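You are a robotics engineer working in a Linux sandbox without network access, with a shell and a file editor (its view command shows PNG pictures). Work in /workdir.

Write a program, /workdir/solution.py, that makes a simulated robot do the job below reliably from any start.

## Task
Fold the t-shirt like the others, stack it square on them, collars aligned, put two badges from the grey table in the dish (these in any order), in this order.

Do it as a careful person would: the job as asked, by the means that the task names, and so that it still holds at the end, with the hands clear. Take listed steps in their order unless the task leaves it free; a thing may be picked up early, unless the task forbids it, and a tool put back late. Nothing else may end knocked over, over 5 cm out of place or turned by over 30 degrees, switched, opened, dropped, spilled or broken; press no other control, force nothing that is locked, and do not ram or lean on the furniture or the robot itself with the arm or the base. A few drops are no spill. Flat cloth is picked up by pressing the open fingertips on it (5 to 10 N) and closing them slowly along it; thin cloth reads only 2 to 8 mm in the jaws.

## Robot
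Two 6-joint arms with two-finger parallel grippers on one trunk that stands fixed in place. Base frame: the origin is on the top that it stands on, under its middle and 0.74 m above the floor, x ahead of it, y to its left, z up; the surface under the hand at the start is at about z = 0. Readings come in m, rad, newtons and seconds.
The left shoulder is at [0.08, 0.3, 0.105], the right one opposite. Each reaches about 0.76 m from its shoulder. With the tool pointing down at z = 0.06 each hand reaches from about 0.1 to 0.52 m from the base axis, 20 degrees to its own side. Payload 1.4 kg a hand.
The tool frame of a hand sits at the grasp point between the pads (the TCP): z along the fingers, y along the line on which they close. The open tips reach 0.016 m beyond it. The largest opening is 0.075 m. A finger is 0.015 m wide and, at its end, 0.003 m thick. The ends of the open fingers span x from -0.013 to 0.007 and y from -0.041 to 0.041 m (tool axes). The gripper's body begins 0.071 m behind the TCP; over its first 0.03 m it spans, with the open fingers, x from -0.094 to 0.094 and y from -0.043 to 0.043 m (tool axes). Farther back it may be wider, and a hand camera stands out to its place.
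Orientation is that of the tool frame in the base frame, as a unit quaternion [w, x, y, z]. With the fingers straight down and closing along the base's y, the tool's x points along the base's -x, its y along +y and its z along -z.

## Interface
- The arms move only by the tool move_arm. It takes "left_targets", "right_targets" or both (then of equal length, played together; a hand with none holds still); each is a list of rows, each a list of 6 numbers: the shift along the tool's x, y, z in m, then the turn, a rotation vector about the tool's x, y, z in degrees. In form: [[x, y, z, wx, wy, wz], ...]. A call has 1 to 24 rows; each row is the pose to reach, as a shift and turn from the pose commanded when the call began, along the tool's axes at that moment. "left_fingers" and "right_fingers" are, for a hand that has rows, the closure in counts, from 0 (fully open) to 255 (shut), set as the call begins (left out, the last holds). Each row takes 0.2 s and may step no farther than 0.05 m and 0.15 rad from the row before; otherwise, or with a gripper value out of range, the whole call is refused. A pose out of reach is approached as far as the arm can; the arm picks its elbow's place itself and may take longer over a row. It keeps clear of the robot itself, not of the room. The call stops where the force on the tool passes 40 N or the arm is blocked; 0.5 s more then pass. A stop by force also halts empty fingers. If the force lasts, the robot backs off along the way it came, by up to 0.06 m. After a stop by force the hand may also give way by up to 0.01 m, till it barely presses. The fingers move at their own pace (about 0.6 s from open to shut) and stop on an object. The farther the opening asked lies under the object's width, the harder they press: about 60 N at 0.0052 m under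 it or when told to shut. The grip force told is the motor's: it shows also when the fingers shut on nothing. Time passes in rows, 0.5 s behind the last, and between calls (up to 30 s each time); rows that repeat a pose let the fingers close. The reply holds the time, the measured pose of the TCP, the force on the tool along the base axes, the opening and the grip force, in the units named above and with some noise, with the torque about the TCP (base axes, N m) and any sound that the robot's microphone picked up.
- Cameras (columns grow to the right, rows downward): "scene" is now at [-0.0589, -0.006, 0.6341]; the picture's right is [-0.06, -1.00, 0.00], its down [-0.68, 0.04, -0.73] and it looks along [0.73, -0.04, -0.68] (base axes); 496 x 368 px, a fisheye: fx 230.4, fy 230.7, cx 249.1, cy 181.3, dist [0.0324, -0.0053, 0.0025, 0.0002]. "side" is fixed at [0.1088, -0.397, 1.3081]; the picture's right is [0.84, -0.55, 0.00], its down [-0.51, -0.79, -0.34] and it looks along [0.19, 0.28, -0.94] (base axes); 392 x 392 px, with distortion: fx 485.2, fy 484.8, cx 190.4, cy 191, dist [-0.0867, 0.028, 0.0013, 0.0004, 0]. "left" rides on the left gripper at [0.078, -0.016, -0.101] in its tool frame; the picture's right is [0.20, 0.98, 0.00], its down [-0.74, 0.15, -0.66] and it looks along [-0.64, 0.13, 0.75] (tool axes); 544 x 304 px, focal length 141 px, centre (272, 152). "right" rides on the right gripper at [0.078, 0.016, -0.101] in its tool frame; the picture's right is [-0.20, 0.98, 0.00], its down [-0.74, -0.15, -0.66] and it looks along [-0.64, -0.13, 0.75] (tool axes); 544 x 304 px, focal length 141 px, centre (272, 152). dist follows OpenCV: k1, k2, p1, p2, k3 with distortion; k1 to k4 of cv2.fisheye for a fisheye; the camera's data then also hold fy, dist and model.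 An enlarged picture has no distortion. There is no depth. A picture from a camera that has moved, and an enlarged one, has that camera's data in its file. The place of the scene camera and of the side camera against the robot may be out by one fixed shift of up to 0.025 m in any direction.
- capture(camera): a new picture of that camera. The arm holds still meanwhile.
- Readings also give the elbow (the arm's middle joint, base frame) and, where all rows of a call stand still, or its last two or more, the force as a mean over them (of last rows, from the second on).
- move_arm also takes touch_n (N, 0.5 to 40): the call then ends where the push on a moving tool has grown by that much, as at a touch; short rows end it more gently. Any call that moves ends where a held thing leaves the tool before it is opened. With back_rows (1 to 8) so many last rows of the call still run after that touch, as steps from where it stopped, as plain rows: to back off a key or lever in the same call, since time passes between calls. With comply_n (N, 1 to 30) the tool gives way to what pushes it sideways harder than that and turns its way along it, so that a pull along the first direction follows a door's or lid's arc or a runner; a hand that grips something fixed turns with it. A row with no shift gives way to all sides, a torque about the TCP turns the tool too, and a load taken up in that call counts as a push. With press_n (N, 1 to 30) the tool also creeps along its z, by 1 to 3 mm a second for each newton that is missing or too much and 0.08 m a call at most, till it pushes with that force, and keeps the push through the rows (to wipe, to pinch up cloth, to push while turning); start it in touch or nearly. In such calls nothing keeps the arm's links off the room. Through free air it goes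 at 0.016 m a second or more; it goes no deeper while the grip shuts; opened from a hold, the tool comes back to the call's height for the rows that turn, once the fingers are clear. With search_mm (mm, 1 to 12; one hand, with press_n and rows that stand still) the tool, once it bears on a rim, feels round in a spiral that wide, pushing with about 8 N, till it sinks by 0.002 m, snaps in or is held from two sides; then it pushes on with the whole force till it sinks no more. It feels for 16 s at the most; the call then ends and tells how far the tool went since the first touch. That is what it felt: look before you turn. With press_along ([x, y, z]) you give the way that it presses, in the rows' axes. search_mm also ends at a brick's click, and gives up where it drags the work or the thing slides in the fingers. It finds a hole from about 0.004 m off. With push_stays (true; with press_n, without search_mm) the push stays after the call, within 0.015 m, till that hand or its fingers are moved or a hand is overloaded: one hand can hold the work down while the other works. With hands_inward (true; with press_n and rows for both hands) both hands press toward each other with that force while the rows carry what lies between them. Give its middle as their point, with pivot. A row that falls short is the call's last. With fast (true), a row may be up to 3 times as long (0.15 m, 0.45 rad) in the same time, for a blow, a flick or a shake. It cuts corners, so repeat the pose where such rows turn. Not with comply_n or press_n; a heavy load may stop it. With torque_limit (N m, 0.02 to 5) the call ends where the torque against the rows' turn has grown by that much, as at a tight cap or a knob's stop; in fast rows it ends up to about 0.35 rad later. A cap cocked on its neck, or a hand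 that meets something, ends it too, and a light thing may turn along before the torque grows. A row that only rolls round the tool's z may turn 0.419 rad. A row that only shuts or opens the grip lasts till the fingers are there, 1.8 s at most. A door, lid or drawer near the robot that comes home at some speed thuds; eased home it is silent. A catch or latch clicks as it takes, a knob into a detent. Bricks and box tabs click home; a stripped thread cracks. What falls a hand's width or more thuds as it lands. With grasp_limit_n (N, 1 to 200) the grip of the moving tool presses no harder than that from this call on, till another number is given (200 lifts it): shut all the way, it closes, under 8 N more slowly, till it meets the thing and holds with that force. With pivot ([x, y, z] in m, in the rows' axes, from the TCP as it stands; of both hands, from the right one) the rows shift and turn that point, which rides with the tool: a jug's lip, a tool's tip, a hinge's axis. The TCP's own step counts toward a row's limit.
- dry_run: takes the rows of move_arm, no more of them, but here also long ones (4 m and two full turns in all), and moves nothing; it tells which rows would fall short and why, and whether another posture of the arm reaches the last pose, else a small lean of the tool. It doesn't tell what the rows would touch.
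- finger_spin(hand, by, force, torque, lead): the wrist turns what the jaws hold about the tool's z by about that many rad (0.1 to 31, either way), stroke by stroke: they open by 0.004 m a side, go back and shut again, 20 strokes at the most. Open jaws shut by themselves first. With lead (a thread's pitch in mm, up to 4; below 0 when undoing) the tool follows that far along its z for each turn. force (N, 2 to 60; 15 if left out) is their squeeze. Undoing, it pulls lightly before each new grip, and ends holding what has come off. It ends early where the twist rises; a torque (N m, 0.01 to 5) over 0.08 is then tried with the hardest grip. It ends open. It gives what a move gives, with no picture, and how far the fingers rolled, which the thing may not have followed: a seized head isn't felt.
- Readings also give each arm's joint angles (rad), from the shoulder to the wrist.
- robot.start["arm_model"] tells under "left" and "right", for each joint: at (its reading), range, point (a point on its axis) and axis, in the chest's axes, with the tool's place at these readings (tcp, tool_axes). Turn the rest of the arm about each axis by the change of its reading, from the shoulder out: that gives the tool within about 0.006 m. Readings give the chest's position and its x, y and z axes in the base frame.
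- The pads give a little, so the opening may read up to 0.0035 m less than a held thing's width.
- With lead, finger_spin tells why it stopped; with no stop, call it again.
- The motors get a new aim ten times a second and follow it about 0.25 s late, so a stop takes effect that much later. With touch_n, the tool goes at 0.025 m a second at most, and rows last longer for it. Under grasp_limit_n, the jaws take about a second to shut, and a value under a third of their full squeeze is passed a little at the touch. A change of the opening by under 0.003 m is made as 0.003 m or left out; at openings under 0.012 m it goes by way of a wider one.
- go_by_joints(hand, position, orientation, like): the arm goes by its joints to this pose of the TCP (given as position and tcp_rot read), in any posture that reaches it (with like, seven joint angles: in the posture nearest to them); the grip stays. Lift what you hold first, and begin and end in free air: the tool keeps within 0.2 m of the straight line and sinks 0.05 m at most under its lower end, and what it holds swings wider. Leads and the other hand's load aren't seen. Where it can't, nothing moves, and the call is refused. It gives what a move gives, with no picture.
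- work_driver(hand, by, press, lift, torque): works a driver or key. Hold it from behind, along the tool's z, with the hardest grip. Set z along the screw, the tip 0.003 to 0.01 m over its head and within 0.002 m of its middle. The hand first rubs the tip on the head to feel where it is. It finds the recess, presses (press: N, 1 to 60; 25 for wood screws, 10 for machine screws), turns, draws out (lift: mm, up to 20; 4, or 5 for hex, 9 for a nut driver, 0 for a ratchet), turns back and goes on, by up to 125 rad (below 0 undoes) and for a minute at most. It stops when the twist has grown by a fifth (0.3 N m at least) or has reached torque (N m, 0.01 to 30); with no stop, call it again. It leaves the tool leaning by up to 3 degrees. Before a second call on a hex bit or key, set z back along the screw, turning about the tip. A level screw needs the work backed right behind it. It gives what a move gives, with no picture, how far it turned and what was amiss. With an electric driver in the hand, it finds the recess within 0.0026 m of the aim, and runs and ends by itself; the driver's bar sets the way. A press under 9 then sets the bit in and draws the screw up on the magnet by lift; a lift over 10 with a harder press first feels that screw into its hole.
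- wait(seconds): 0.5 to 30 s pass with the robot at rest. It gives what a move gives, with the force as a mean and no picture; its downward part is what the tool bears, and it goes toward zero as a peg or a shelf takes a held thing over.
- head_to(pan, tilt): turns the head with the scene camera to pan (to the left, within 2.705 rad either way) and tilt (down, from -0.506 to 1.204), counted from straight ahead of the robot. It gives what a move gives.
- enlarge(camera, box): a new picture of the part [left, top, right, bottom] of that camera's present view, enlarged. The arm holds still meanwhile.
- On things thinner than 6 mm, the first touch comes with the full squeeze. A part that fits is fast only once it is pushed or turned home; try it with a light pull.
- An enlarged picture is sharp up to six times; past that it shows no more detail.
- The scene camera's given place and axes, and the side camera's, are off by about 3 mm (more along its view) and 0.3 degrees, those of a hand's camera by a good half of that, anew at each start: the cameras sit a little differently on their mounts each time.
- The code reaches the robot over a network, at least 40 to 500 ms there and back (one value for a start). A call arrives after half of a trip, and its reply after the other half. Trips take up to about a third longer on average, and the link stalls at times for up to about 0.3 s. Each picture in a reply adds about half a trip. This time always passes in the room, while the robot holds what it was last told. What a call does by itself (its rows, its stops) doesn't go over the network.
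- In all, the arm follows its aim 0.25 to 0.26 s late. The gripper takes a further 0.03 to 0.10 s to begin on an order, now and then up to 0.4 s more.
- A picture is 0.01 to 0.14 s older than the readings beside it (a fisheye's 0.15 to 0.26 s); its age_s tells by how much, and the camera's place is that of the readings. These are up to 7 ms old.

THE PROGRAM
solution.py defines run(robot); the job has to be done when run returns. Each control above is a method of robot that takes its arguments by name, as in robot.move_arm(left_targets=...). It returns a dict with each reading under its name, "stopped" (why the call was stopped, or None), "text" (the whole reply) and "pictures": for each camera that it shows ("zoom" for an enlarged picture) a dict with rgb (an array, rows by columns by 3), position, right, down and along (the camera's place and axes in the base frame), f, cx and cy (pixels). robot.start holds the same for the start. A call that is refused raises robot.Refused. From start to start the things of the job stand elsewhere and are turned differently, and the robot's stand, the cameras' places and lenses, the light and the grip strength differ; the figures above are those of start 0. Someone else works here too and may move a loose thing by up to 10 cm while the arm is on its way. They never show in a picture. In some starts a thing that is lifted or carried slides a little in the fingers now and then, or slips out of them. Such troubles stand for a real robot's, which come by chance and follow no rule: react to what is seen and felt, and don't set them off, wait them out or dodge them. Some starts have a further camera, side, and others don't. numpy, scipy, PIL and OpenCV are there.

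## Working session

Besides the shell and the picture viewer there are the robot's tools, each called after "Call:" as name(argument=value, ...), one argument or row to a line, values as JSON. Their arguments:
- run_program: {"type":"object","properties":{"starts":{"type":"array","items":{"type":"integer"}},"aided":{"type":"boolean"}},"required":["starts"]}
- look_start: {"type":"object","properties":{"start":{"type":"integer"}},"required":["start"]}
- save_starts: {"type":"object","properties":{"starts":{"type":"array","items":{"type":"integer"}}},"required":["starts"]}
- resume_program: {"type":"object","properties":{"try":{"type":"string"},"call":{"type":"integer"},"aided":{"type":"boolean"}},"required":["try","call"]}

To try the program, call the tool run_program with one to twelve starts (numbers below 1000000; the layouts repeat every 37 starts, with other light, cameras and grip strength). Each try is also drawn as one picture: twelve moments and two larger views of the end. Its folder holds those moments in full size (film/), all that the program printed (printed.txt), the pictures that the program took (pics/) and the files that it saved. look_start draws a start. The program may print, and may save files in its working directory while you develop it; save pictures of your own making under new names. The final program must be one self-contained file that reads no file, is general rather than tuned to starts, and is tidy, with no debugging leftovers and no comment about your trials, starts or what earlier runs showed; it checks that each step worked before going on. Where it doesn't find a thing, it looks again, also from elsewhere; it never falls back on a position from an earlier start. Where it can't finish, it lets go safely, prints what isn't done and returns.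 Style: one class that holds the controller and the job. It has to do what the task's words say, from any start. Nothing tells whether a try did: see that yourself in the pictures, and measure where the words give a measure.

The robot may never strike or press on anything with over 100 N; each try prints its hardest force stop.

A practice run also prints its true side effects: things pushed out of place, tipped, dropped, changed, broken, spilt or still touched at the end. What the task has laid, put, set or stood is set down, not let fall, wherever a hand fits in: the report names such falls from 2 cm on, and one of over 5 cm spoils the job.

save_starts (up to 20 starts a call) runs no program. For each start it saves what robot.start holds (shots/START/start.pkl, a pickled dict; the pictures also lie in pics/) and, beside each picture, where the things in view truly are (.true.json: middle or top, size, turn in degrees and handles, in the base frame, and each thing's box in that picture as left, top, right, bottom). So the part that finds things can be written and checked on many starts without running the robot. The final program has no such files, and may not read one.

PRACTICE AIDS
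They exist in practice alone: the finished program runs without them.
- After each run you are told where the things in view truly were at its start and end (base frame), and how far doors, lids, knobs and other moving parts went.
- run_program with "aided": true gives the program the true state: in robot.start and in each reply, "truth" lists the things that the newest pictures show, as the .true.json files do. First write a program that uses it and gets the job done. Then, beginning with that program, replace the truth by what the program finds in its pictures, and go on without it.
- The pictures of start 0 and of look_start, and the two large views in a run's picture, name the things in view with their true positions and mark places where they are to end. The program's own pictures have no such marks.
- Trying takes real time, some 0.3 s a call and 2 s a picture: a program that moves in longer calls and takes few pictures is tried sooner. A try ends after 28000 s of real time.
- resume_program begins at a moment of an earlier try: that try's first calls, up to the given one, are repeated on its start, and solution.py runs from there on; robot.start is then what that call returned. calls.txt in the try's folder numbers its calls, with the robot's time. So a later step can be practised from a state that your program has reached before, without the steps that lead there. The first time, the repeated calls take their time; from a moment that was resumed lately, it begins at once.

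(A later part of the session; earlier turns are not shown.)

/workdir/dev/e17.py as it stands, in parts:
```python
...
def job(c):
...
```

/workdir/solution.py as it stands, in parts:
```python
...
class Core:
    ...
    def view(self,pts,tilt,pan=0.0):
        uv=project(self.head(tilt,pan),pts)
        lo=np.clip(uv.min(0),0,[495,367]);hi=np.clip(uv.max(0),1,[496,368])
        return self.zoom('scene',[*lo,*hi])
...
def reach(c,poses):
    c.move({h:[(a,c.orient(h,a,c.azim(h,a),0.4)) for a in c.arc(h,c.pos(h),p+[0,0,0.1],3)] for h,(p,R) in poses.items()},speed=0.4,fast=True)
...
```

View /workdir/v/a.jpg

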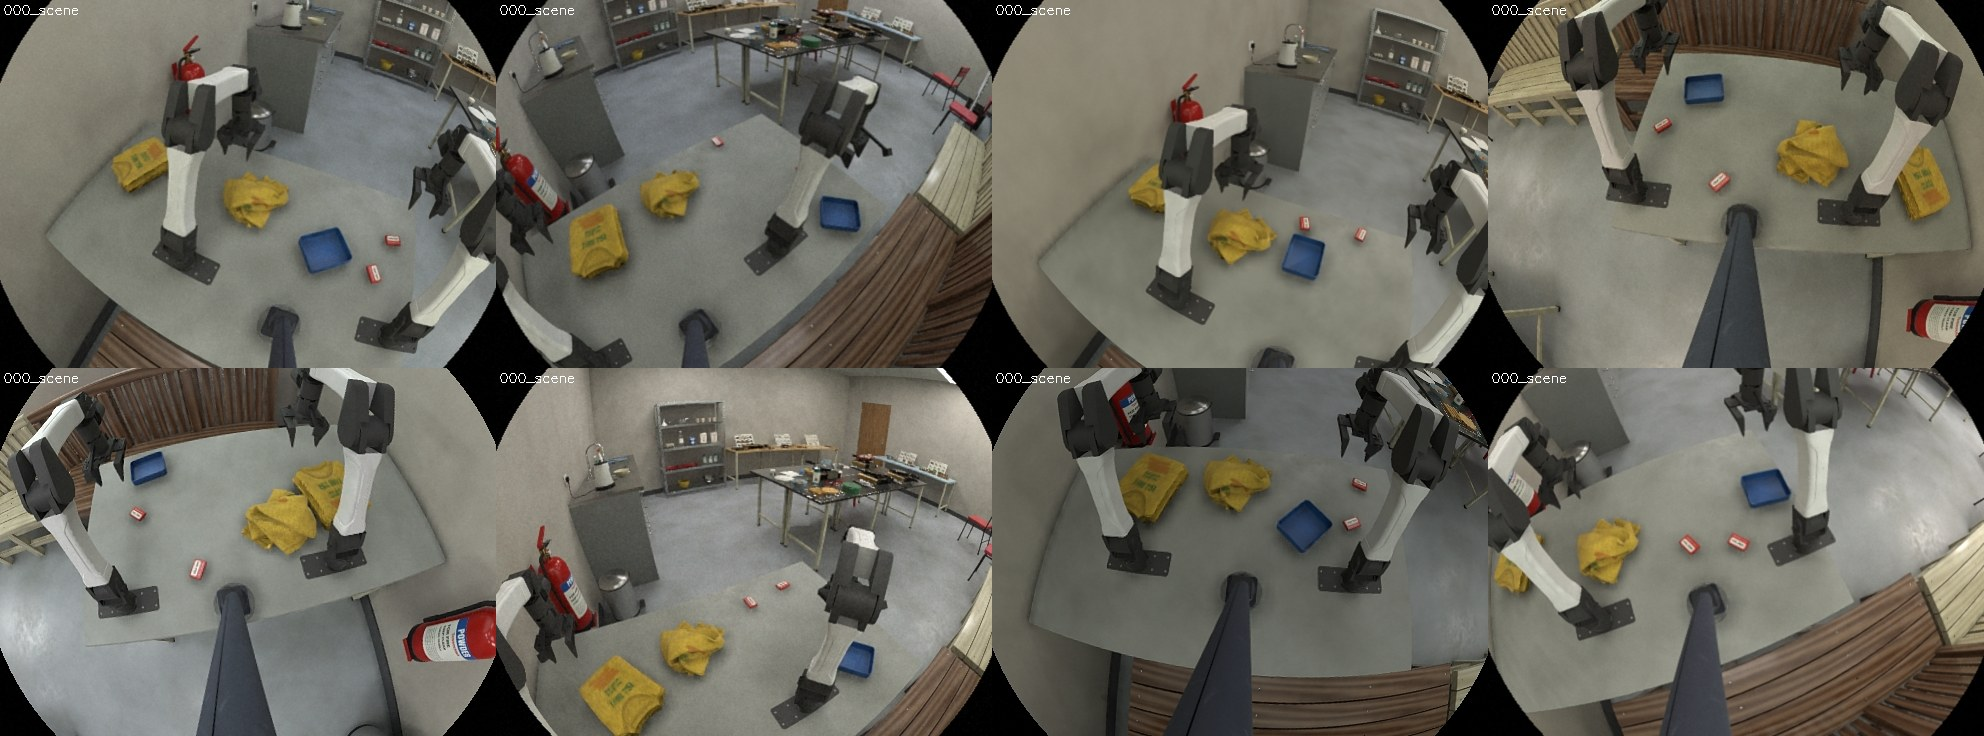

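```bash
mkdir -p /workdir/src; cd /workdir/src; cat > a_head.py <<'E'
"""Fold a t-shirt, stack it on the pile of folded ones and put two badges in the dish.

All planning is done in a frame in which the pile lies on the robot's left; where it lies on
the right, readings, pictures and commands are mirrored on their way in and out.
"""
import cv2
import numpy as np
from scipy import ndimage, optimize
from scipy.spatial.transform import Rotation

HANDS = ("left", "right")
OTHER = {"left": "right", "right": "left"}
SIDE = {"left": 1.0, "right": -1.0}
X, Y, Z = np.eye(3)
DOWN = np.diag([-1.0, 1.0, -1.0])

# The arms: joint ranges without the fixed joint, and the fingers' widest opening.
JOINT_LOW = np.array([-2.5, -1.536, 0.035, -1.536, 0.035, -2.059])
JOINT_HIGH = np.array([2.5, 2.059, 3.054, 1.536, 3.107, 2.059])
FULL_OPENING = 0.075
ROW_TIME = 0.2

# Pictures are redrawn as maps of the table on this grid of x (rows) and y (columns).
CELL = 0.002
MAP_X = np.arange(0.70, -0.12, -CELL)
MAP_Y = np.arange(0.85, -0.85, -CELL)
GRID = np.stack(np.meshgrid(MAP_X, MAP_Y, indexing="ij"), -1)
HEAD_TILT = 0.85
#CONSTANTS


def unit(vector):
    vector = np.asarray(vector, float)
    return vector / max(np.linalg.norm(vector), 1e-9)


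def wrap(angle):
    return (angle + np.pi) % (2 * np.pi) - np.pi


def about(axis, angle):
    """Rotation matrix (or matrices) about an axis."""
    return Rotation.from_rotvec(np.multiply.outer(angle, unit(axis))).as_matrix()


def heading(angle):
    return np.array([np.cos(angle), np.sin(angle), 0.0])


def bearing(vector):
    return np.arctan2(vector[1], vector[0])


def at_height(point, z):
    return np.array([point[0], point[1], z], float)


def distance(a, b):
    """Distance between two points, seen from above."""
    return float(np.hypot(a[0] - b[0], a[1] - b[1]))


def project(picture, points):
    """Pixel coordinates of points in a pinhole or fisheye picture."""
    rays = np.asarray(points, float) - picture["position"]
    x, y, z = (rays @ picture[axis] for axis in ("right", "down", "along"))
    if picture.get("model") == "fisheye":
        radius = np.maximum(np.hypot(x, y), 1e-9)
        angle = np.arctan2(radius, z)
        scale = angle * np.polyval([*picture["dist"][3::-1], 1.0], angle ** 2) / radius
    else:
        scale = 1 / np.maximum(z, 1e-3)
    return np.stack([x * scale * picture["f"] + picture["cx"],
                     y * scale * picture.get("fy", picture["f"]) + picture["cy"]], -1)


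def sample(picture, points):
    """The picture's colours at a grid of points; black where it does not show them."""
    pixels = project(picture, points).astype(np.float32) - 0.5
    return cv2.remap(picture["rgb"], pixels[..., 0], pixels[..., 1], cv2.INTER_LINEAR).astype(np.float32)


def level(z):
    """The map's grid as points at this height."""
    return np.dstack([GRID, np.full(GRID.shape[:2], z)])


def cells(points):
    """Map coordinates (column, row) of points."""
    points = np.asarray(points, float)
    return np.stack([MAP_Y[0] - points[..., 1], MAP_X[0] - points[..., 0]], -1) / CELL


def filled(points):
    """Map mask of the convex hull of points."""
    mask = np.zeros(GRID.shape[:2], np.uint8)
    cv2.fillConvexPoly(mask, cv2.convexHull(np.round(cells(points)).astype(np.int32)), 1)
    return mask > 0


def disc(radius):
    size = 2 * int(round(radius / CELL)) + 1
    return cv2.getStructuringElement(cv2.MORPH_ELLIPSE, (size, size))


def morph(mask, operation, radius):
    return cv2.morphologyEx(mask.astype(np.uint8), operation, disc(radius)) > 0


def blobs(mask):
    """The connected parts of a mask, largest first."""
    count, labels, stats, _ = cv2.connectedComponentsWithStats(mask.astype(np.uint8))
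    return [labels == 1 + k for k in np.argsort(-stats[1:, cv2.CC_STAT_AREA])[:min(count - 1, 12)]]


def rectangle(centre, yaw, length, width):
    """Corners of a level rectangle whose length lies along the yaw."""
    along, across = heading(yaw) * length / 2, heading(yaw + np.pi / 2) * width / 2
    return at_height(centre, 0) + np.array([along + across, along - across, -along - across, across - along])

E
cat > b_motion.py <<'E'

class ShirtJob:
    """Controller and job. A step that fails raises RuntimeError, and is then tried afresh."""

    def __init__(self, robot):
        self.robot = robot
        self.state = dict(robot.start)
        self.mirror = 1
        self.camera_shift = np.zeros(3)
        self.overview = None
#INIT

    # ---------------------------------------------------------------- readings and kinematics

    def call(self, control, **arguments):
        try:
            reply = getattr(self.robot, control)(**arguments)
        except self.robot.Refused as refusal:
            raise RuntimeError(f"{control} was refused: {refusal}") from refusal
        self.state.update(reply)
        return reply

    def real(self, hand):
        return hand if self.mirror > 0 else OTHER[hand]

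    def flip(self):
        return np.diag([1.0, self.mirror, 1.0])

    def position(self, hand):
        return self.flip() @ self.state[self.real(hand) + "_position"]

    def rotation(self, hand):
        w, x, y, z = self.state[self.real(hand) + "_tcp_rot"]
        return self.flip() @ Rotation.from_quat([x, y, z, w]).as_matrix() @ self.flip()

    def pose(self, hand):
        return self.position(hand), self.rotation(hand)

    def gap(self, hand):
        return self.state[self.real(hand) + "_finger_gap"]

    @staticmethod
    def base(hand):
        return np.array([0.06, 0.3 * SIDE[hand], 0.0])

    def azimuth(self, hand, point):
        return bearing(point - self.base(hand))

    def polar(self, hand, radius, azimuth, z):
        return self.base(hand) + radius * heading(azimuth) + z * Z

    def joints(self, hand, point, rotation):
        """Joint angles for tool poses, and how far they stay from the arm's limits."""
        wrist = point - rotation @ [0.044, 0.0, 0.1665] - self.base(hand)
        radius = np.hypot(wrist[..., 0], wrist[..., 1])
        azimuth = np.arctan2(wrist[..., 1], wrist[..., 0])
        local = about(Z, -azimuth) @ rotation
        pitch = np.arctan2(local[..., 0, 2], -local[..., 2, 2])
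        out = radius - 0.02 - 0.0738 * np.sin(pitch)
        up = wrist[..., 2] - 0.105 + 0.0738 * np.cos(pitch)
        upper, fore = 0.264, 0.2523
        cosine = (out ** 2 + up ** 2 - upper ** 2 - fore ** 2) / (2 * upper * fore)
        bend = np.arccos(np.clip(cosine, -1, 1))
        shoulder = np.arctan2(out, up) - np.arctan2(fore * np.sin(bend), upper + fore * np.cos(bend))
        elbow = bend + 0.2403
        axis = local[..., 0, :] * np.cos(pitch)[..., None] + local[..., 2, :] * np.sin(pitch)[..., None]
        angles = np.stack([azimuth, shoulder, elbow, np.pi - pitch - shoulder - elbow,
                           np.pi / 2 + np.arcsin(np.clip(local[..., 1, 2], -1, 1)),
                           np.arctan2(axis[..., 1], -axis[..., 0])], -1)
        margin = np.minimum(angles - JOINT_LOW, JOINT_HIGH - angles).min(-1)
        margin = np.minimum(margin, np.where(cosine < 1, bend - 0.3, -cosine))
        return angles, np.minimum(margin, 5 * (radius - 0.05))

    def reachable(self, hand, point, rotation):
        """The pose, tilted in the arm's plane by as little as brings it within reach."""
        point = np.array(point, float)
        tilts = np.arange(-0.8, 2.0, 0.02)
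        choices = about(heading(self.azimuth(hand, point) - np.pi / 2), tilts) @ rotation
        margin = self.joints(hand, point, choices)[1]
        return point, choices[np.argmin(np.where(margin > 0.06, np.abs(tilts), 10 - margin))]

    def aimed(self, hand, point, pitch=0.0, lean=0.0, roll=0.0):
        """A pose told by the tool's angles against the arm's plane."""
        point = np.array(point, float)
        wrist = Rotation.from_euler("YXZ", [-pitch, lean, roll]).as_matrix()
        return self.reachable(hand, point, about(Z, self.azimuth(hand, point)) @ wrist @ DOWN)

    def wrist_angles(self, hand, point, rotation):
        local = about(Z, -self.azimuth(hand, point)) @ rotation @ DOWN
        return Rotation.from_matrix(local).as_euler("YXZ") * [-1, 1, 1]

    def gripping(self, hand, point, closing, along=-Z, camera=None):
        """A pose told by the fingers' direction and the line on which they close."""
        point, along = np.array(point, float), unit(along)
        closing = unit(closing - along * (closing @ along))
        choices = [np.c_[np.cross(way, along), way, along] for way in (closing, -closing)]
        if camera is None:
            camera = self.base(hand) - at_height(point, 0)
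        return self.reachable(hand, point, max(choices, key=lambda rotation: rotation[:, 0] @ camera))

    # ---------------------------------------------------------------- motion

    def rows(self, paths, speed):
        """Paths of poses, one for each moving hand, cut into rows that are played together."""
        most_turn = 0.28 if speed > 0.24 else 0.135
        rows = {hand: [self.pose(hand)] for hand in paths}

        def turn(start, end):
            return Rotation.from_matrix(end[1] @ start[1].T).as_rotvec()

        def between(start, end, share):
            rotation = Rotation.from_rotvec(turn(start, end) * share).as_matrix() @ start[1]
            return start[0] + (end[0] - start[0]) * share, rotation

        def shares(starts, ends):
            count = max(max(np.linalg.norm(ends[hand][0] - starts[hand][0]) / (speed * ROW_TIME),
                            np.linalg.norm(turn(starts[hand], ends[hand])) / most_turn) for hand in paths)
            count = max(1, int(np.ceil(count - 0.03)))
            return np.arange(1, count + 1) / count

        for goals in zip(*paths.values()):
            starts = {hand: rows[hand][-1] for hand in paths}
            goals = {hand: self.reachable(hand, *goal) for hand, goal in zip(paths, goals)}
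            for share in shares(starts, goals):
                last = {hand: rows[hand][-1] for hand in paths}
                step = {hand: self.reachable(hand, *between(starts[hand], goals[hand], share)) for hand in paths}
                for part in shares(last, step):
                    for hand in paths:
                        rows[hand].append(between(last[hand], step[hand], part))
        return {hand: poses[1:] for hand, poses in rows.items()}

    def targets(self, start, poses):
        """Poses as the shifts and turns that the robot takes, counted from a starting pose."""
        origin, axes = start
        signs = np.array([1, self.mirror, 1, self.mirror, 1, self.mirror])
        return [(signs * np.r_[axes.T @ (point - origin),
                               Rotation.from_matrix(axes.T @ rotation).as_rotvec(degrees=True)]).tolist()
                for point, rotation in poses]

    def fingers(self, hands, opening):
        if opening is None:
            return {}
        return {self.real(hand) + "_fingers": int(255 * (1 - opening / FULL_OPENING)) for hand in hands}

    def move(self, paths, speed=0.2, opening=None, **options):
        """Play the paths and check that the hands got there."""
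        rows = self.rows(paths, speed)
        starts = {hand: self.pose(hand) for hand in paths}
        options.update(self.fingers(paths, opening), fast=speed > 0.24)
        for first in range(0, len(rows[next(iter(paths))]), 24):
            for hand in paths:
                batch = rows[hand][first:first + 24]
                options[self.real(hand) + "_targets"] = self.targets(starts[hand], batch)
                starts[hand] = batch[-1]
            stopped = self.call("move_arm", **options)["stopped"]
            if stopped:
                raise RuntimeError(f"the arm stopped: {stopped}")
            if any(np.linalg.norm(self.position(hand) - starts[hand][0]) > 0.03 for hand in paths):
                self.note('short', self.state['text'][-400:])
                raise RuntimeError("the arm fell short")

    def stay(self, hands, count, opening=None, **options):
        """Rows that stand still, for the fingers to move or the tool to press."""
        options.update({self.real(hand) + "_targets": [[0.0] * 6] * count for hand in hands})
        return self.call("move_arm", **options, **self.fingers(hands, opening))

    def feasible(self, paths):
        """Whether the arms can follow these paths without meeting the robot itself."""
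        if any(self.joints(hand, *pose)[1] < 0.03 for hand in paths for pose in paths[hand]):
            return False
        rows = {self.real(hand) + "_targets": self.targets(self.pose(hand), paths[hand]) for hand in paths}
        return "fall short" not in self.call("dry_run", **rows)["text"]

    def route(self, hand, goal, start=None, height=0.13):
        """A way to a pose: up to a safe height, round the arm's base, and down."""
        start = start or self.pose(hand)
        ends = [np.r_[distance(point, self.base(hand)), self.azimuth(hand, point), max(point[2], height),
                      self.wrist_angles(hand, point, rotation)] for point, rotation in (start, goal)]
        path = [self.reachable(hand, at_height(start[0], ends[0][2]), start[1])]
        for share in (0.25, 0.5, 0.75):
            radius, azimuth, z, *angles = ends[0] + (ends[1] - ends[0]) * share
            path.append(self.aimed(hand, self.polar(hand, max(radius, 0.24), azimuth, z), *angles))
        return path + [self.reachable(hand, at_height(goal[0], ends[1][2]), goal[1]), goal]

    def travel(self, goals, speed=0.4, opening=None, height=0.13):
        self.move({hand: self.route(hand, goal, height=height) for hand, goal in goals.items()}, speed, opening)

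    def shifted(self, hand, shift, pose=None):
        point, rotation = pose or self.pose(hand)
        return self.reachable(hand, point + shift, rotation)

    def home(self, hand):
        return self.aimed(hand, self.polar(hand, 0.28, 0.12 * SIDE[hand], 0.18), 0.2)

    def across(self, hand):
        """A pose in which the arm leaves the table on its own side in view."""
        return self.aimed(hand, self.polar(hand, 0.48, -1.0 * SIDE[hand], 0.17), 0.7)

    def park(self, swung=None):
        """Both hands to their homes, or one of them across the table."""
        goals = {hand: self.across(hand) if hand == swung else self.home(hand) for hand in HANDS}
        goals = {hand: goal for hand, goal in goals.items() if np.linalg.norm(self.position(hand) - goal[0]) > 0.03}
        if goals:
            self.travel(goals)

    # ---------------------------------------------------------------- pictures

    def placed(self, picture, shift):
        """The picture with its camera corrected and mirrored into the planning frame."""
        axes = {axis: self.flip() @ picture[axis] for axis in ("right", "down", "along")}
        return {**picture, **axes, "position": self.flip() @ (picture["position"] + shift)}

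    def scene(self):
        """The head camera's whole view."""
        self.overview = self.call("capture", camera="scene")["pictures"]["scene"]
        return self.placed(self.overview, self.camera_shift)

    def close_up(self, points):
        """An enlarged picture of the part of the head camera's view that holds these points."""
        pixels = project(self.placed(self.overview, self.camera_shift), points)
        size = np.array(self.overview["rgb"].shape[1::-1])
        box = np.r_[np.clip(pixels.min(0), 0, size - 8), np.clip(pixels.max(0), 8, size)]
        reply = self.call("enlarge", camera="scene", box=[int(edge) for edge in box])
        return self.placed(reply["pictures"]["zoom"], self.camera_shift)

    def hand_view(self, hand):
        name = self.real(hand)
        return self.placed(self.call("capture", camera=name)["pictures"][name], 0.0)
E
cat > dev_tail.py <<'E'

import time, pickle
class Dev(ShirtJob):
    def __init__(self,robot):
        super().__init__(robot);self.t0=time.time();self.n=0
        if 'left_position' not in self.state: self.call('wait',seconds=0.5)
        self.calls=0
    def call(self,control,**a):
        self.calls=getattr(self,'calls',0)+1
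        return super().call(control,**a)
    def note(self,*a):
        a=[np.round(x,3).tolist() if isinstance(x,(np.ndarray,float,np.floating)) else x for x in a]
        with open('log.txt','a') as f: print('[%5.0f|%5.0f|%3d]'%(self.state['time_s'],time.time()-self.t0,self.calls),*a,file=f)
    def info(self,h):
        s=self.state;r=self.real(h)
        return '%s p%s f%s gap%.4f'%(h[0],self.position(h).round(3).tolist(),s[r+'_force'],s[r+'_finger_gap'])
    def true(self,name): return [t for t in self.state.get('truth',[]) if t['name']==name]
    def memory(self): return {k:v for k,v in self.__dict__.items() if k not in('robot','state','t0','n','calls')}
    def keep(self,tag,pic,**extra):
        self.n+=1
        cv2.imwrite('k%02d_%s.jpg'%(self.n,tag),pic['rgb'][:,:,::-1],[1,92])
        pickle.dump((dict(pic),{k:v for k,v in self.state.items() if k!='pictures'},self.memory(),extra),open('k%02d_%s.pkl'%(self.n,tag),'wb'))
        return pic
E
cat > x_survey.py <<'E'
def run(robot):
    c=Dev(robot);c.call('head_to',pan=0.0,tilt=HEAD_TILT)
    c.park();c.keep('home',c.scene())
    for h in HANDS: c.keep('plate',c.close_up(rectangle([0.06,0.24*SIDE[h]],0,0.13,0.13)))
    c.keep('table',c.close_up(rectangle([0.34,0],0,0.56,0.7)))
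    for h in HANDS:
        c.park(h);c.keep('across_'+h,c.scene())
    c.park();c.scene()
    if abs(c.true('yellow t-shirt')[0]['centre'][0]-0.4)<0.002:
        for y in (0.3,0.25,0.2):
            for roll in (0,0.8,-0.8,1.57,-1.57):
              for pitch in (0,0.4):
                out=[]
                for x in (0.21,0.19,0.17,0.15,0.13):
                    out.append(int(c.feasible({'left':c.route('left',c.aimed('left',[x,y,0.035],pitch,0,roll),height=0.11)})))
                c.note('near',y,roll,pitch,out)
        for x in (0.12,0.09,0.06,0.03,0.0):
            for roll in (0,1.2,-1.2):
                c.note('niche',x,roll,[int(c.feasible({'right':c.route('right',c.aimed('right',[x,y,0.02],0,0,roll),height=0.09)})) for y in (-0.18,-0.15,-0.12,-0.09,-0.06)])
E
cat > build.sh <<'E'
#!/bin/bash
# build.sh experiment  -> development solution.py
cd /workdir/src; cat a_head.py b_motion.py $(ls [c-h]_*.py 2>/dev/null) dev_tail.py $1 > /workdir/solution.py; python3 -m py_compile /workdir/solution.py
E
chmod +x build.sh; ./build.sh x_survey.py
```

```text
(no output)
```

Call:
run_program(
  starts=[0,1,2,13,18,21,25,27,30,31,36,9],
  aided=true,
)

```text
start 0: the program ran to its end; ended at 70 s after 233 calls; force stops 0; side effects: none; picture: runs/029_start0/film.png
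truly, at the start (base frame, m): yellow t-shirt middle [0.4, 0.068, 0.022], its own corners (two of the hem, then the upper outer ends) [[0.444, 0.102, 0.003], [0.397, 0.061, 0.002], [0.353, 0.12, 0.001], [0.47, -0.034, 0.002]], the middle of its top edge [0.363, 0.023, 0.002], 22% lying open; badge middle [0.407, -0.086, 0.008], turned -54.0 degrees; badge dish top [0.437, -0.217, 0.004], turned -8.0 degrees; badge middle [0.422, -0.382, 0.008], turned -63.0 degrees; dish middle [0.437, -0.217, 0.015], turned -8.0 degrees; folded yellow t-shirt middle [0.349, 0.475, 0.052], turned 111.0 degrees; folded yellow t-shirt middle [0.345, 0.471, 0.031], turned 112.0 degrees; folded yellow t-shirt middle [0.348, 0.476, 0.01], turned 109.0 degrees
truly, at the end (base frame, m): yellow t-shirt middle [0.4, 0.068, 0.022], its own corners (two of the hem, then the upper outer ends) [[0.444, 0.102, 0.003], [0.397, 0.061, 0.002], [0.353, 0.12, 0.001], [0.47, -0.034, 0.002]], the middle of its top edge [0.363, 0.023, 0.002], 22% lying open; badge middle [0.407, -0.086, 0.008], turned -54.0 degrees; badge dish top [0.437, -0.217, 0.004], turned -8.0 degrees; badge middle [0.422, -0.382, 0.008], turned -63.0 degrees; folded yellow t-shirt middle [0.349, 0.475, 0.052], turned 111.0 degrees; folded yellow t-shirt middle [0.345, 0.471, 0.031], turned 112.0 degrees; folded yellow t-shirt middle [0.348, 0.476, 0.01], turned 109.0 degrees; dish middle [0.437, -0.217, 0.015], turned -8.0 degrees

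start 1: the program ran to its end; ended at 16 s after 12 calls; force stops 0; side effects: none; picture: runs/029_start1/film.png
truly, at the start (base frame, m): yellow t-shirt middle [0.327, 0.207, 0.022], its own corners (two of the hem, then the upper outer ends) [[0.366, 0.247, 0.003], [0.325, 0.2, 0.002], [0.274, 0.253, 0.001], [0.409, 0.115, 0.001]], the middle of its top edge [0.296, 0.158, 0.002], 21% lying open; badge middle [0.219, -0.21, 0.008], turned 29.0 degrees; badge dish top [0.24, -0.051, 0.004], turned -53.0 degrees; badge middle [0.348, -0.262, 0.008], turned 105.0 degrees; dish middle [0.24, -0.051, 0.015], turned -53.0 degrees; folded yellow t-shirt middle [0.286, 0.646, 0.052], turned 63.0 degrees; folded yellow t-shirt middle [0.281, 0.64, 0.031], turned 64.0 degrees; folded yellow t-shirt middle [0.289, 0.643, 0.01], turned 62.0 degrees
truly, at the end (base frame, m): yellow t-shirt middle [0.327, 0.207, 0.022], its own corners (two of the hem, then the upper outer ends) [[0.366, 0.247, 0.003], [0.325, 0.2, 0.002], [0.274, 0.253, 0.001], [0.409, 0.115, 0.001]], the middle of its top edge [0.296, 0.158, 0.002], 21% lying open; badge middle [0.219, -0.21, 0.008], turned 29.0 degrees; badge dish top [0.24, -0.051, 0.004], turned -53.0 degrees; badge middle [0.348, -0.262, 0.008], turned 105.0 degrees; folded yellow t-shirt middle [0.286, 0.646, 0.052], turned 63.0 degrees; dish middle [0.24, -0.051, 0.015], turned -53.0 degrees; folded yellow t-shirt middle [0.281, 0.64, 0.031], turned 64.0 degrees; folded yellow t-shirt middle [0.289, 0.643, 0.01], turned 62.0 degrees

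start 2: the program ran to its end; ended at 16 s after 12 calls; force stops 0; side effects: none; picture: runs/029_start2/film.png
truly, at the start (base frame, m): yellow t-shirt middle [0.424, -0.139, 0.022], its own corners (two of the hem, then the upper outer ends) [[0.479, -0.13, 0.003], [0.419, -0.143, 0.002], [0.409, -0.07, 0.001], [0.436, -0.261, 0.002]], the middle of its top edge [0.371, -0.16, 0.002], 22% lying open; badge middle [0.214, -0.575, 0.008], turned -122.0 degrees; badge dish top [0.007, -0.527, 0.004], turned 41.0 degrees; badge middle [0.539, -0.418, 0.008], turned 176.0 degrees; folded yellow t-shirt middle [0.382, 0.147, 0.052], turned 79.0 degrees; folded yellow t-shirt middle [0.376, 0.15, 0.031], turned 80.0 degrees; dish middle [0.007, -0.527, 0.015], turned 41.0 degrees; folded yellow t-shirt middle [0.383, 0.154, 0.01], turned 78.0 degrees
truly, at the end (base frame, m): yellow t-shirt middle [0.424, -0.139, 0.022], its own corners (two of the hem, then the upper outer ends) [[0.479, -0.13, 0.003], [0.419, -0.143, 0.002], [0.409, -0.07, 0.001], [0.436, -0.261, 0.002]], the middle of its top edge [0.371, -0.16, 0.002], 22% lying open; badge middle [0.214, -0.575, 0.008], turned -122.0 degrees; badge dish top [0.007, -0.527, 0.004], turned 41.0 degrees; badge middle [0.539, -0.418, 0.008], turned 176.0 degrees; folded yellow t-shirt middle [0.382, 0.147, 0.052], turned 79.0 degrees; folded yellow t-shirt middle [0.376, 0.15, 0.031], turned 80.0 degrees; folded yellow t-shirt middle [0.383, 0.154, 0.01], turned 78.0 degrees; dish middle [0.007, -0.527, 0.015], turned 41.0 degrees

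start 13: the program ran to its end; ended at 12 s after 12 calls; force stops 0; side effects: none; picture: runs/029_start13/film.png
truly, at the start (base frame, m): yellow t-shirt middle [0.327, 0.248, 0.022], its own corners (two of the hem, then the upper outer ends) [[0.378, 0.27, 0.003], [0.322, 0.243, 0.002], [0.296, 0.311, 0.001], [0.367, 0.132, 0.002]], the middle of its top edge [0.28, 0.215, 0.002], 22% lying open; badge middle [0.489, -0.145, 0.008], turned -15.0 degrees; badge dish top [0.331, 0.026, 0.004], turned -179.0 degrees; badge middle [0.461, 0.058, 0.008], turned 19.0 degrees; dish middle [0.331, 0.026, 0.015], turned -179.0 degrees; folded yellow t-shirt middle [0.37, 0.605, 0.031], turned 93.0 degrees; folded yellow t-shirt middle [0.377, 0.612, 0.052], turned 92.0 degrees; folded yellow t-shirt middle [0.376, 0.613, 0.01], turned 90.0 degrees
truly, at the end (base frame, m): yellow t-shirt middle [0.327, 0.248, 0.022], its own corners (two of the hem, then the upper outer ends) [[0.378, 0.27, 0.003], [0.322, 0.243, 0.002], [0.296, 0.311, 0.001], [0.367, 0.132, 0.002]], the middle of its top edge [0.28, 0.215, 0.002], 22% lying open; badge middle [0.489, -0.145, 0.008], turned -15.0 degrees; badge dish top [0.331, 0.026, 0.004], turned -179.0 degrees; badge middle [0.461, 0.058, 0.008], turned 19.0 degrees; folded yellow t-shirt middle [0.377, 0.612, 0.052], turned 92.0 degrees; folded yellow t-shirt middle [0.37, 0.605, 0.031], turned 93.0 degrees; folded yellow t-shirt middle [0.376, 0.613, 0.01], turned 90.0 degrees; dish middle [0.331, 0.026, 0.015], turned -179.0 degrees

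start 18: the program ran to its end; ended at 13 s after 12 calls; force stops 0; side effects: none; picture: runs/029_start18/film.png
truly, at the start (base frame, m): yellow t-shirt middle [0.339, 0.055, 0.022], its own corners (two of the hem, then the upper outer ends) [[0.391, 0.078, 0.003], [0.335, 0.05, 0.002], [0.308, 0.118, 0.001], [0.381, -0.061, 0.002]], the middle of its top edge [0.293, 0.021, 0.002], 22% lying open; badge middle [0.389, -0.364, 0.008], turned 71.0 degrees; badge dish top [0.205, -0.16, 0.004], turned 136.0 degrees; badge middle [0.232, -0.312, 0.008], turned 116.0 degrees; folded yellow t-shirt middle [0.291, 0.318, 0.052], turned 69.0 degrees; folded yellow t-shirt middle [0.286, 0.316, 0.031], turned 70.0 degrees; folded yellow t-shirt middle [0.294, 0.318, 0.01], turned 68.0 degrees; dish middle [0.205, -0.16, 0.015], turned 136.0 degrees
truly, at the end (base frame, m): yellow t-shirt middle [0.339, 0.055, 0.022], its own corners (two of the hem, then the upper outer ends) [[0.391, 0.078, 0.003], [0.335, 0.05, 0.002], [0.308, 0.118, 0.001], [0.381, -0.061, 0.002]], the middle of its top edge [0.293, 0.021, 0.002], 22% lying open; badge middle [0.389, -0.364, 0.008], turned 71.0 degrees; badge dish top [0.205, -0.16, 0.004], turned 136.0 degrees; badge middle [0.232, -0.312, 0.008], turned 116.0 degrees; folded yellow t-shirt middle [0.291, 0.318, 0.052], turned 69.0 degrees; folded yellow t-shirt middle [0.286, 0.316, 0.031], turned 70.0 degrees; folded yellow t-shirt middle [0.294, 0.318, 0.01], turned 68.0 degrees; dish middle [0.205, -0.16, 0.015], turned 136.0 degrees

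start 21: the program ran to its end; ended at 15 s after 12 calls; force stops 0; side effects: none; picture: runs/029_start21/film.png
truly, at the start (base frame, m): yellow t-shirt middle [0.235, -0.192, 0.022], its own corners (two of the hem, then the upper outer ends) [[0.188, -0.221, 0.003], [0.238, -0.186, 0.002], [0.275, -0.249, 0.001], [0.177, -0.083, 0.002]], the middle of its top edge [0.276, -0.151, 0.002], 22% lying open; badge middle [0.112, 0.069, 0.008], turned 140.0 degrees; badge dish top [0.434, 0.166, 0.004], turned 101.0 degrees; badge middle [0.278, 0.271, 0.008], turned 132.0 degrees; dish middle [0.434, 0.166, 0.015], turned 101.0 degrees; folded yellow t-shirt middle [0.175, -0.559, 0.052], turned -71.0 degrees; folded yellow t-shirt middle [0.179, -0.554, 0.031], turned -70.0 degrees; folded yellow t-shirt middle [0.176, -0.559, 0.01], turned -72.0 degrees
truly, at the end (base frame, m): yellow t-shirt middle [0.235, -0.192, 0.022], its own corners (two of the hem, then the upper outer ends) [[0.188, -0.221, 0.003], [0.238, -0.186, 0.002], [0.275, -0.249, 0.001], [0.177, -0.083, 0.002]], the middle of its top edge [0.276, -0.151, 0.002], 22% lying open; badge middle [0.112, 0.069, 0.008], turned 140.0 degrees; badge dish top [0.434, 0.166, 0.004], turned 101.0 degrees; badge middle [0.278, 0.271, 0.008], turned 132.0 degrees; dish middle [0.434, 0.166, 0.015], turned 101.0 degrees; folded yellow t-shirt middle [0.175, -0.559, 0.052], turned -71.0 degrees; folded yellow t-shirt middle [0.179, -0.554, 0.031], turned -70.0 degrees; folded yellow t-shirt middle [0.176, -0.559, 0.01], turned -72.0 degrees

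start 25: the program ran to its end; ended at 18 s after 12 calls; force stops 0; side effects: none; picture: runs/029_start25/film.png
truly, at the start (base frame, m): yellow t-shirt middle [0.214, -0.187, 0.022], its own corners (two of the hem, then the upper outer ends) [[0.158, -0.194, 0.003], [0.219, -0.183, 0.002], [0.226, -0.256, 0.001], [0.206, -0.064, 0.002]], the middle of its top edge [0.268, -0.168, 0.002], 22% lying open; badge middle [0.338, 0.254, 0.008], turned -133.0 degrees; badge dish top [0.53, 0.221, 0.004], turned 99.0 degrees; badge middle [0.114, 0.078, 0.008], turned 153.0 degrees; folded yellow t-shirt middle [0.274, -0.363, 0.052], turned -78.0 degrees; folded yellow t-shirt middle [0.279, -0.352, 0.031], turned -77.0 degrees; folded yellow t-shirt middle [0.276, -0.359, 0.01], turned -80.0 degrees; dish middle [0.53, 0.221, 0.015], turned 99.0 degrees
truly, at the end (base frame, m): yellow t-shirt middle [0.214, -0.187, 0.022], its own corners (two of the hem, then the upper outer ends) [[0.158, -0.194, 0.003], [0.219, -0.183, 0.002], [0.226, -0.256, 0.001], [0.206, -0.064, 0.002]], the middle of its top edge [0.268, -0.168, 0.002], 22% lying open; badge middle [0.338, 0.254, 0.008], turned -133.0 degrees; badge dish top [0.53, 0.221, 0.004], turned 99.0 degrees; badge middle [0.114, 0.078, 0.008], turned 153.0 degrees; folded yellow t-shirt middle [0.274, -0.363, 0.052], turned -78.0 degrees; folded yellow t-shirt middle [0.279, -0.352, 0.031], turned -77.0 degrees; folded yellow t-shirt middle [0.276, -0.359, 0.01], turned -80.0 degrees; dish middle [0.53, 0.221, 0.015], turned 99.0 degrees

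start 27: the program ran to its end; ended at 14 s after 12 calls; force stops 0; side effects: none; picture: runs/029_start27/film.png
truly, at the start (base frame, m): yellow t-shirt middle [0.38, -0.082, 0.022], its own corners (two of the hem, then the upper outer ends) [[0.435, -0.073, 0.003], [0.375, -0.086, 0.002], [0.366, -0.013, 0.001], [0.391, -0.204, 0.001]], the middle of its top edge [0.326, -0.103, 0.002], 22% lying open; badge middle [0.471, -0.35, 0.008], turned 2.0 degrees; badge dish top [0.086, -0.507, 0.004], turned -146.0 degrees; badge middle [0.49, -0.513, 0.008], turned 94.0 degrees; dish middle [0.086, -0.507, 0.015], turned -146.0 degrees; folded yellow t-shirt middle [0.277, 0.16, 0.052], turned 122.0 degrees; folded yellow t-shirt middle [0.276, 0.157, 0.031], turned 124.0 degrees; folded yellow t-shirt middle [0.277, 0.165, 0.01], turned 121.0 degrees
truly, at the end (base frame, m): yellow t-shirt middle [0.38, -0.082, 0.022], its own corners (two of the hem, then the upper outer ends) [[0.435, -0.073, 0.003], [0.375, -0.086, 0.002], [0.366, -0.013, 0.001], [0.391, -0.204, 0.001]], the middle of its top edge [0.326, -0.103, 0.002], 22% lying open; badge middle [0.471, -0.35, 0.008], turned 2.0 degrees; badge dish top [0.086, -0.507, 0.004], turned -146.0 degrees; badge middle [0.49, -0.513, 0.008], turned 94.0 degrees; folded yellow t-shirt middle [0.277, 0.16, 0.052], turned 122.0 degrees; folded yellow t-shirt middle [0.276, 0.157, 0.031], turned 124.0 degrees; folded yellow t-shirt middle [0.277, 0.165, 0.01], turned 121.0 degrees; dish middle [0.086, -0.507, 0.015], turned -146.0 degrees

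start 30: the program ran to its end; ended at 14 s after 12 calls; force stops 0; side effects: none; picture: runs/029_start30/film.png
truly, at the start (base frame, m): yellow t-shirt middle [0.256, 0.242, 0.022], its own corners (two of the hem, then the upper outer ends) [[0.31, 0.256, 0.003], [0.251, 0.237, 0.002], [0.235, 0.309, 0.001], [0.278, 0.121, 0.002]], the middle of its top edge [0.205, 0.216, 0.002], 22% lying open; badge middle [0.171, -0.006, 0.008], turned -156.0 degrees; badge dish top [0.26, -0.275, 0.004], turned 85.0 degrees; badge middle [0.127, -0.132, 0.008], turned -142.0 degrees; dish middle [0.26, -0.275, 0.015], turned 85.0 degrees; folded yellow t-shirt middle [0.355, 0.616, 0.052], turned 60.0 degrees; folded yellow t-shirt middle [0.35, 0.61, 0.031], turned 61.0 degrees; folded yellow t-shirt middle [0.358, 0.613, 0.01], turned 59.0 degrees
truly, at the end (base frame, m): yellow t-shirt middle [0.256, 0.242, 0.022], its own corners (two of the hem, then the upper outer ends) [[0.31, 0.256, 0.003], [0.251, 0.237, 0.002], [0.235, 0.309, 0.001], [0.278, 0.121, 0.002]], the middle of its top edge [0.205, 0.216, 0.002], 22% lying open; badge middle [0.171, -0.006, 0.008], turned -156.0 degrees; badge dish top [0.26, -0.275, 0.004], turned 85.0 degrees; badge middle [0.127, -0.132, 0.008], turned -142.0 degrees; dish middle [0.26, -0.275, 0.015], turned 85.0 degrees; folded yellow t-shirt middle [0.355, 0.616, 0.052], turned 60.0 degrees; folded yellow t-shirt middle [0.35, 0.61, 0.031], turned 61.0 degrees; folded yellow t-shirt middle [0.358, 0.613, 0.01], turned 59.0 degrees

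start 31: the program ran to its end; ended at 14 s after 12 calls; force stops 0; side effects: none; picture: runs/029_start31/film.png
truly, at the start (base frame, m): yellow t-shirt middle [0.347, 0.141, 0.022], its own corners (two of the hem, then the upper outer ends) [[0.394, 0.17, 0.003], [0.344, 0.135, 0.002], [0.307, 0.199, 0.001], [0.405, 0.032, 0.002]], the middle of its top edge [0.306, 0.101, 0.002], 22% lying open; badge middle [0.455, -0.353, 0.008], turned -59.0 degrees; badge dish top [0.245, -0.096, 0.004], turned -163.0 degrees; badge middle [0.171, -0.218, 0.008], turned 156.0 degrees; folded yellow t-shirt middle [0.329, 0.396, 0.052], turned 118.0 degrees; folded yellow t-shirt middle [0.327, 0.394, 0.031], turned 119.0 degrees; folded yellow t-shirt middle [0.329, 0.402, 0.01], turned 116.0 degrees; dish middle [0.245, -0.096, 0.015], turned -163.0 degrees
truly, at the end (base frame, m): yellow t-shirt middle [0.347, 0.141, 0.022], its own corners (two of the hem, then the upper outer ends) [[0.394, 0.17, 0.003], [0.344, 0.135, 0.002], [0.307, 0.199, 0.001], [0.405, 0.032, 0.002]], the middle of its top edge [0.306, 0.101, 0.002], 22% lying open; badge middle [0.455, -0.353, 0.008], turned -59.0 degrees; badge dish top [0.245, -0.096, 0.004], turned -163.0 degrees; badge middle [0.171, -0.218, 0.008], turned 156.0 degrees; folded yellow t-shirt middle [0.329, 0.396, 0.052], turned 118.0 degrees; folded yellow t-shirt middle [0.327, 0.394, 0.031], turned 119.0 degrees; folded yellow t-shirt middle [0.329, 0.402, 0.01], turned 116.0 degrees; dish middle [0.245, -0.096, 0.015], turned -163.0 degrees

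start 36: the program ran to its end; ended at 12 s after 12 calls; force stops 0; side effects: none; picture: runs/029_start36/film.png
truly, at the start (base frame, m): yellow t-shirt middle [0.339, 0.086, 0.022], its own corners (two of the hem, then the upper outer ends) [[0.388, 0.112, 0.003], [0.335, 0.08, 0.002], [0.303, 0.146, 0.001], [0.388, -0.027, 0.002]], the middle of its top edge [0.295, 0.049, 0.002], 22% lying open; badge middle [0.262, -0.33, 0.008], turned -42.0 degrees; badge dish top [0.515, -0.143, 0.004], turned -80.0 degrees; badge middle [0.17, -0.424, 0.008], turned -34.0 degrees; folded yellow t-shirt middle [0.286, 0.48, 0.052], turned 66.0 degrees; folded yellow t-shirt middle [0.281, 0.476, 0.031], turned 67.0 degrees; folded yellow t-shirt middle [0.289, 0.477, 0.01], turned 65.0 degrees
truly, at the end (base frame, m): yellow t-shirt middle [0.339, 0.086, 0.022], its own corners (two of the hem, then the upper outer ends) [[0.388, 0.112, 0.003], [0.335, 0.08, 0.002], [0.303, 0.146, 0.001], [0.388, -0.027, 0.002]], the middle of its top edge [0.295, 0.049, 0.002], 22% lying open; badge middle [0.262, -0.33, 0.008], turned -42.0 degrees; badge dish top [0.515, -0.143, 0.004], turned -80.0 degrees; badge middle [0.17, -0.424, 0.008], turned -34.0 degrees; folded yellow t-shirt middle [0.286, 0.48, 0.052], turned 66.0 degrees; folded yellow t-shirt middle [0.281, 0.476, 0.031], turned 67.0 degrees; folded yellow t-shirt middle [0.289, 0.477, 0.01], turned 65.0 degrees; dish middle [0.515, -0.143, 0.015], turned -80.0 degrees

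start 9: the program ran to its end; ended at 41 s after 233 calls; force stops 0; side effects: none; picture: runs/029_start9/film.png
truly, at the start (base frame, m): yellow t-shirt middle [0.399, -0.103, 0.022], its own corners (two of the hem, then the upper outer ends) [[0.452, -0.084, 0.003], [0.395, -0.108, 0.002], [0.372, -0.038, 0.001], [0.432, -0.221, 0.002]], the middle of its top edge [0.35, -0.133, 0.002], 22% lying open; badge middle [0.154, -0.676, 0.008], turned 17.0 degrees; badge dish top [0.039, -0.483, 0.004], turned 168.0 degrees; badge middle [0.428, -0.451, 0.008], turned -17.0 degrees; folded yellow t-shirt middle [0.4, 0.265, 0.052], turned 58.0 degrees; folded yellow t-shirt middle [0.395, 0.26, 0.031], turned 59.0 degrees; folded yellow t-shirt middle [0.403, 0.262, 0.01], turned 57.0 degrees; dish middle [0.039, -0.483, 0.015], turned 168.0 degrees
truly, at the end (base frame, m): yellow t-shirt middle [0.399, -0.103, 0.022], its own corners (two of the hem, then the upper outer ends) [[0.452, -0.084, 0.003], [0.395, -0.108, 0.002], [0.372, -0.038, 0.001], [0.432, -0.221, 0.002]], the middle of its top edge [0.35, -0.133, 0.002], 22% lying open; badge middle [0.154, -0.676, 0.008], turned 17.0 degrees; badge dish top [0.039, -0.483, 0.004], turned 168.0 degrees; badge middle [0.428, -0.451, 0.008], turned -17.0 degrees; folded yellow t-shirt middle [0.4, 0.265, 0.052], turned 58.0 degrees; folded yellow t-shirt middle [0.395, 0.26, 0.031], turned 59.0 degrees; folded yellow t-shirt middle [0.403, 0.262, 0.01], turned 57.0 degrees; dish middle [0.039, -0.483, 0.015], turned 168.0 degrees
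```

```bash
cd /workdir; cut -d']' -f2- runs/029_start9/log.txt; cat > dev/lib.py <<'E'
import sys,pickle,glob,os,numpy as np,cv2,importlib.util
sp=importlib.util.spec_from_file_location('sol','/workdir/solution.py');S=importlib.util.module_from_spec(sp);sp.loader.exec_module(S)
def load(f): return pickle.load(open(f,'rb'))
def show(ims,cols,out='a',q=88):
    ims=[np.clip(i,0,255).astype(np.uint8) for i in ims];H=max(i.shape[0] for i in ims);W=max(i.shape[1] for i in ims)
    ims=[np.pad(i,((0,H-i.shape[0]),(0,W-i.shape[1]),(0,0))) for i in ims]
    while len(ims)%cols: ims.append(ims[0]*0)
    cv2.imwrite('/workdir/v/%s.jpg'%out,np.vstack([np.hstack(ims[i:i+cols]) for i in range(0,len(ims),cols)])[:,:,::-1],[1,q])
def label(im,t):
    im=np.ascontiguousarray(np.clip(im,0,255).astype(np.uint8));cv2.putText(im,str(t),(3,13),0,0.45,(255,255,255));return im
def job(state,mem=None):
    class R: start=state;Refused=KeyError
    c=S.ShirtJob(R);c.note=lambda *a:None;c.keep=lambda t,p,**k:p
    if mem: c.__dict__.update(mem)
    return c
E
python3 - <<'E'
import sys;sys.path.insert(0,'dev')
from lib import *
ims=[]
for s in (0,13,25,18):
    d='runs/029_start%d/'%s
    for k in ('k01_home','k05_across_left','k06_across_right'):
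        p=load(d+k+'.pkl')[0];ims.append(label(cv2.resize(S.sample(p,S.level(0)),None,fx=.7,fy=.7,interpolation=cv2.INTER_AREA),s))
show(ims,3)
ims=[]
for s in (0,13,25,18,2,30):
    for k in ('k02_plate','k03_plate'): ims.append(cv2.resize(load('runs/029_start%d/%s.pkl'%(s,k))[0]['rgb'],None,fx=.5,fy=.5,interpolation=cv2.INTER_AREA))
show(ims,6,'b')
E
```

```text
 near 0.3 0 0 [0, 0, 0, 0, 0]
 near 0.3 0 0.4 [0, 0, 0, 0, 0]
 near 0.3 0.8 0 [1, 1, 1, 0, 0]
 near 0.3 0.8 0.4 [1, 0, 0, 0, 0]
 near 0.3 -0.8 0 [1, 1, 0, 0, 0]
 near 0.3 -0.8 0.4 [0, 0, 0, 0, 0]
 near 0.3 1.57 0 [1, 0, 0, 0, 0]
 near 0.3 1.57 0.4 [0, 0, 0, 0, 0]
 near 0.3 -1.57 0 [1, 0, 0, 0, 0]
 near 0.3 -1.57 0.4 [0, 0, 0, 0, 0]
 near 0.25 0 0 [1, 0, 0, 0, 0]
 near 0.25 0 0.4 [0, 0, 0, 0, 0]
 near 0.25 0.8 0 [1, 1, 1, 0, 0]
 near 0.25 0.8 0.4 [1, 1, 0, 0, 0]
 near 0.25 -0.8 0 [1, 1, 1, 0, 0]
 near 0.25 -0.8 0.4 [0, 0, 0, 0, 0]
 near 0.25 1.57 0 [1, 1, 0, 0, 0]
 near 0.25 1.57 0.4 [1, 0, 0, 0, 0]
 near 0.25 -1.57 0 [1, 1, 0, 0, 0]
 near 0.25 -1.57 0.4 [1, 0, 0, 0, 0]
 near 0.2 0 0 [1, 1, 0, 0, 0]
 near 0.2 0 0.4 [0, 0, 0, 0, 0]
 near 0.2 0.8 0 [1, 1, 1, 1, 1]
 near 0.2 0.8 0.4 [1, 1, 1, 1, 0]
 near 0.2 -0.8 0 [1, 1, 1, 1, 0]
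 near 0.2 -0.8 0.4 [1, 0, 0, 0, 0]
 near 0.2 1.57 0 [1, 1, 1, 1, 0]
 near 0.2 1.57 0.4 [1, 1, 0, 0, 0]
 near 0.2 -1.57 0 [1, 1, 1, 0, 0]
 near 0.2 -1.57 0.4 [1, 1, 0, 0, 0]
 niche 0.12 0 [0, 0, 1, 1, 1]
 niche 0.12 1.2 [0, 0, 1, 1, 1]
 niche 0.12 -1.2 [0, 1, 1, 1, 1]
 niche 0.09 0 [0, 0, 1, 1, 0]
 niche 0.09 1.2 [0, 0, 1, 0, 0]
 niche 0.09 -1.2 [0, 0, 1, 1, 1]
 niche 0.06 0 [0, 0, 0, 0, 0]
 niche 0.06 1.2 [0, 0, 0, 0, 0]
 niche 0.06 -1.2 [0, 0, 1, 1, 0]
 niche 0.03 0 [0, 0, 0, 0, 0]
 niche 0.03 1.2 [0, 0, 0, 0, 0]
 niche 0.03 -1.2 [0, 0, 1, 0, 0]
 niche 0.0 0 [0, 0, 0, 0, 0]
 niche 0.0 1.2 [0, 0, 0, 0, 0]
 niche 0.0 -1.2 [0, 1, 0, 0, 0]
```

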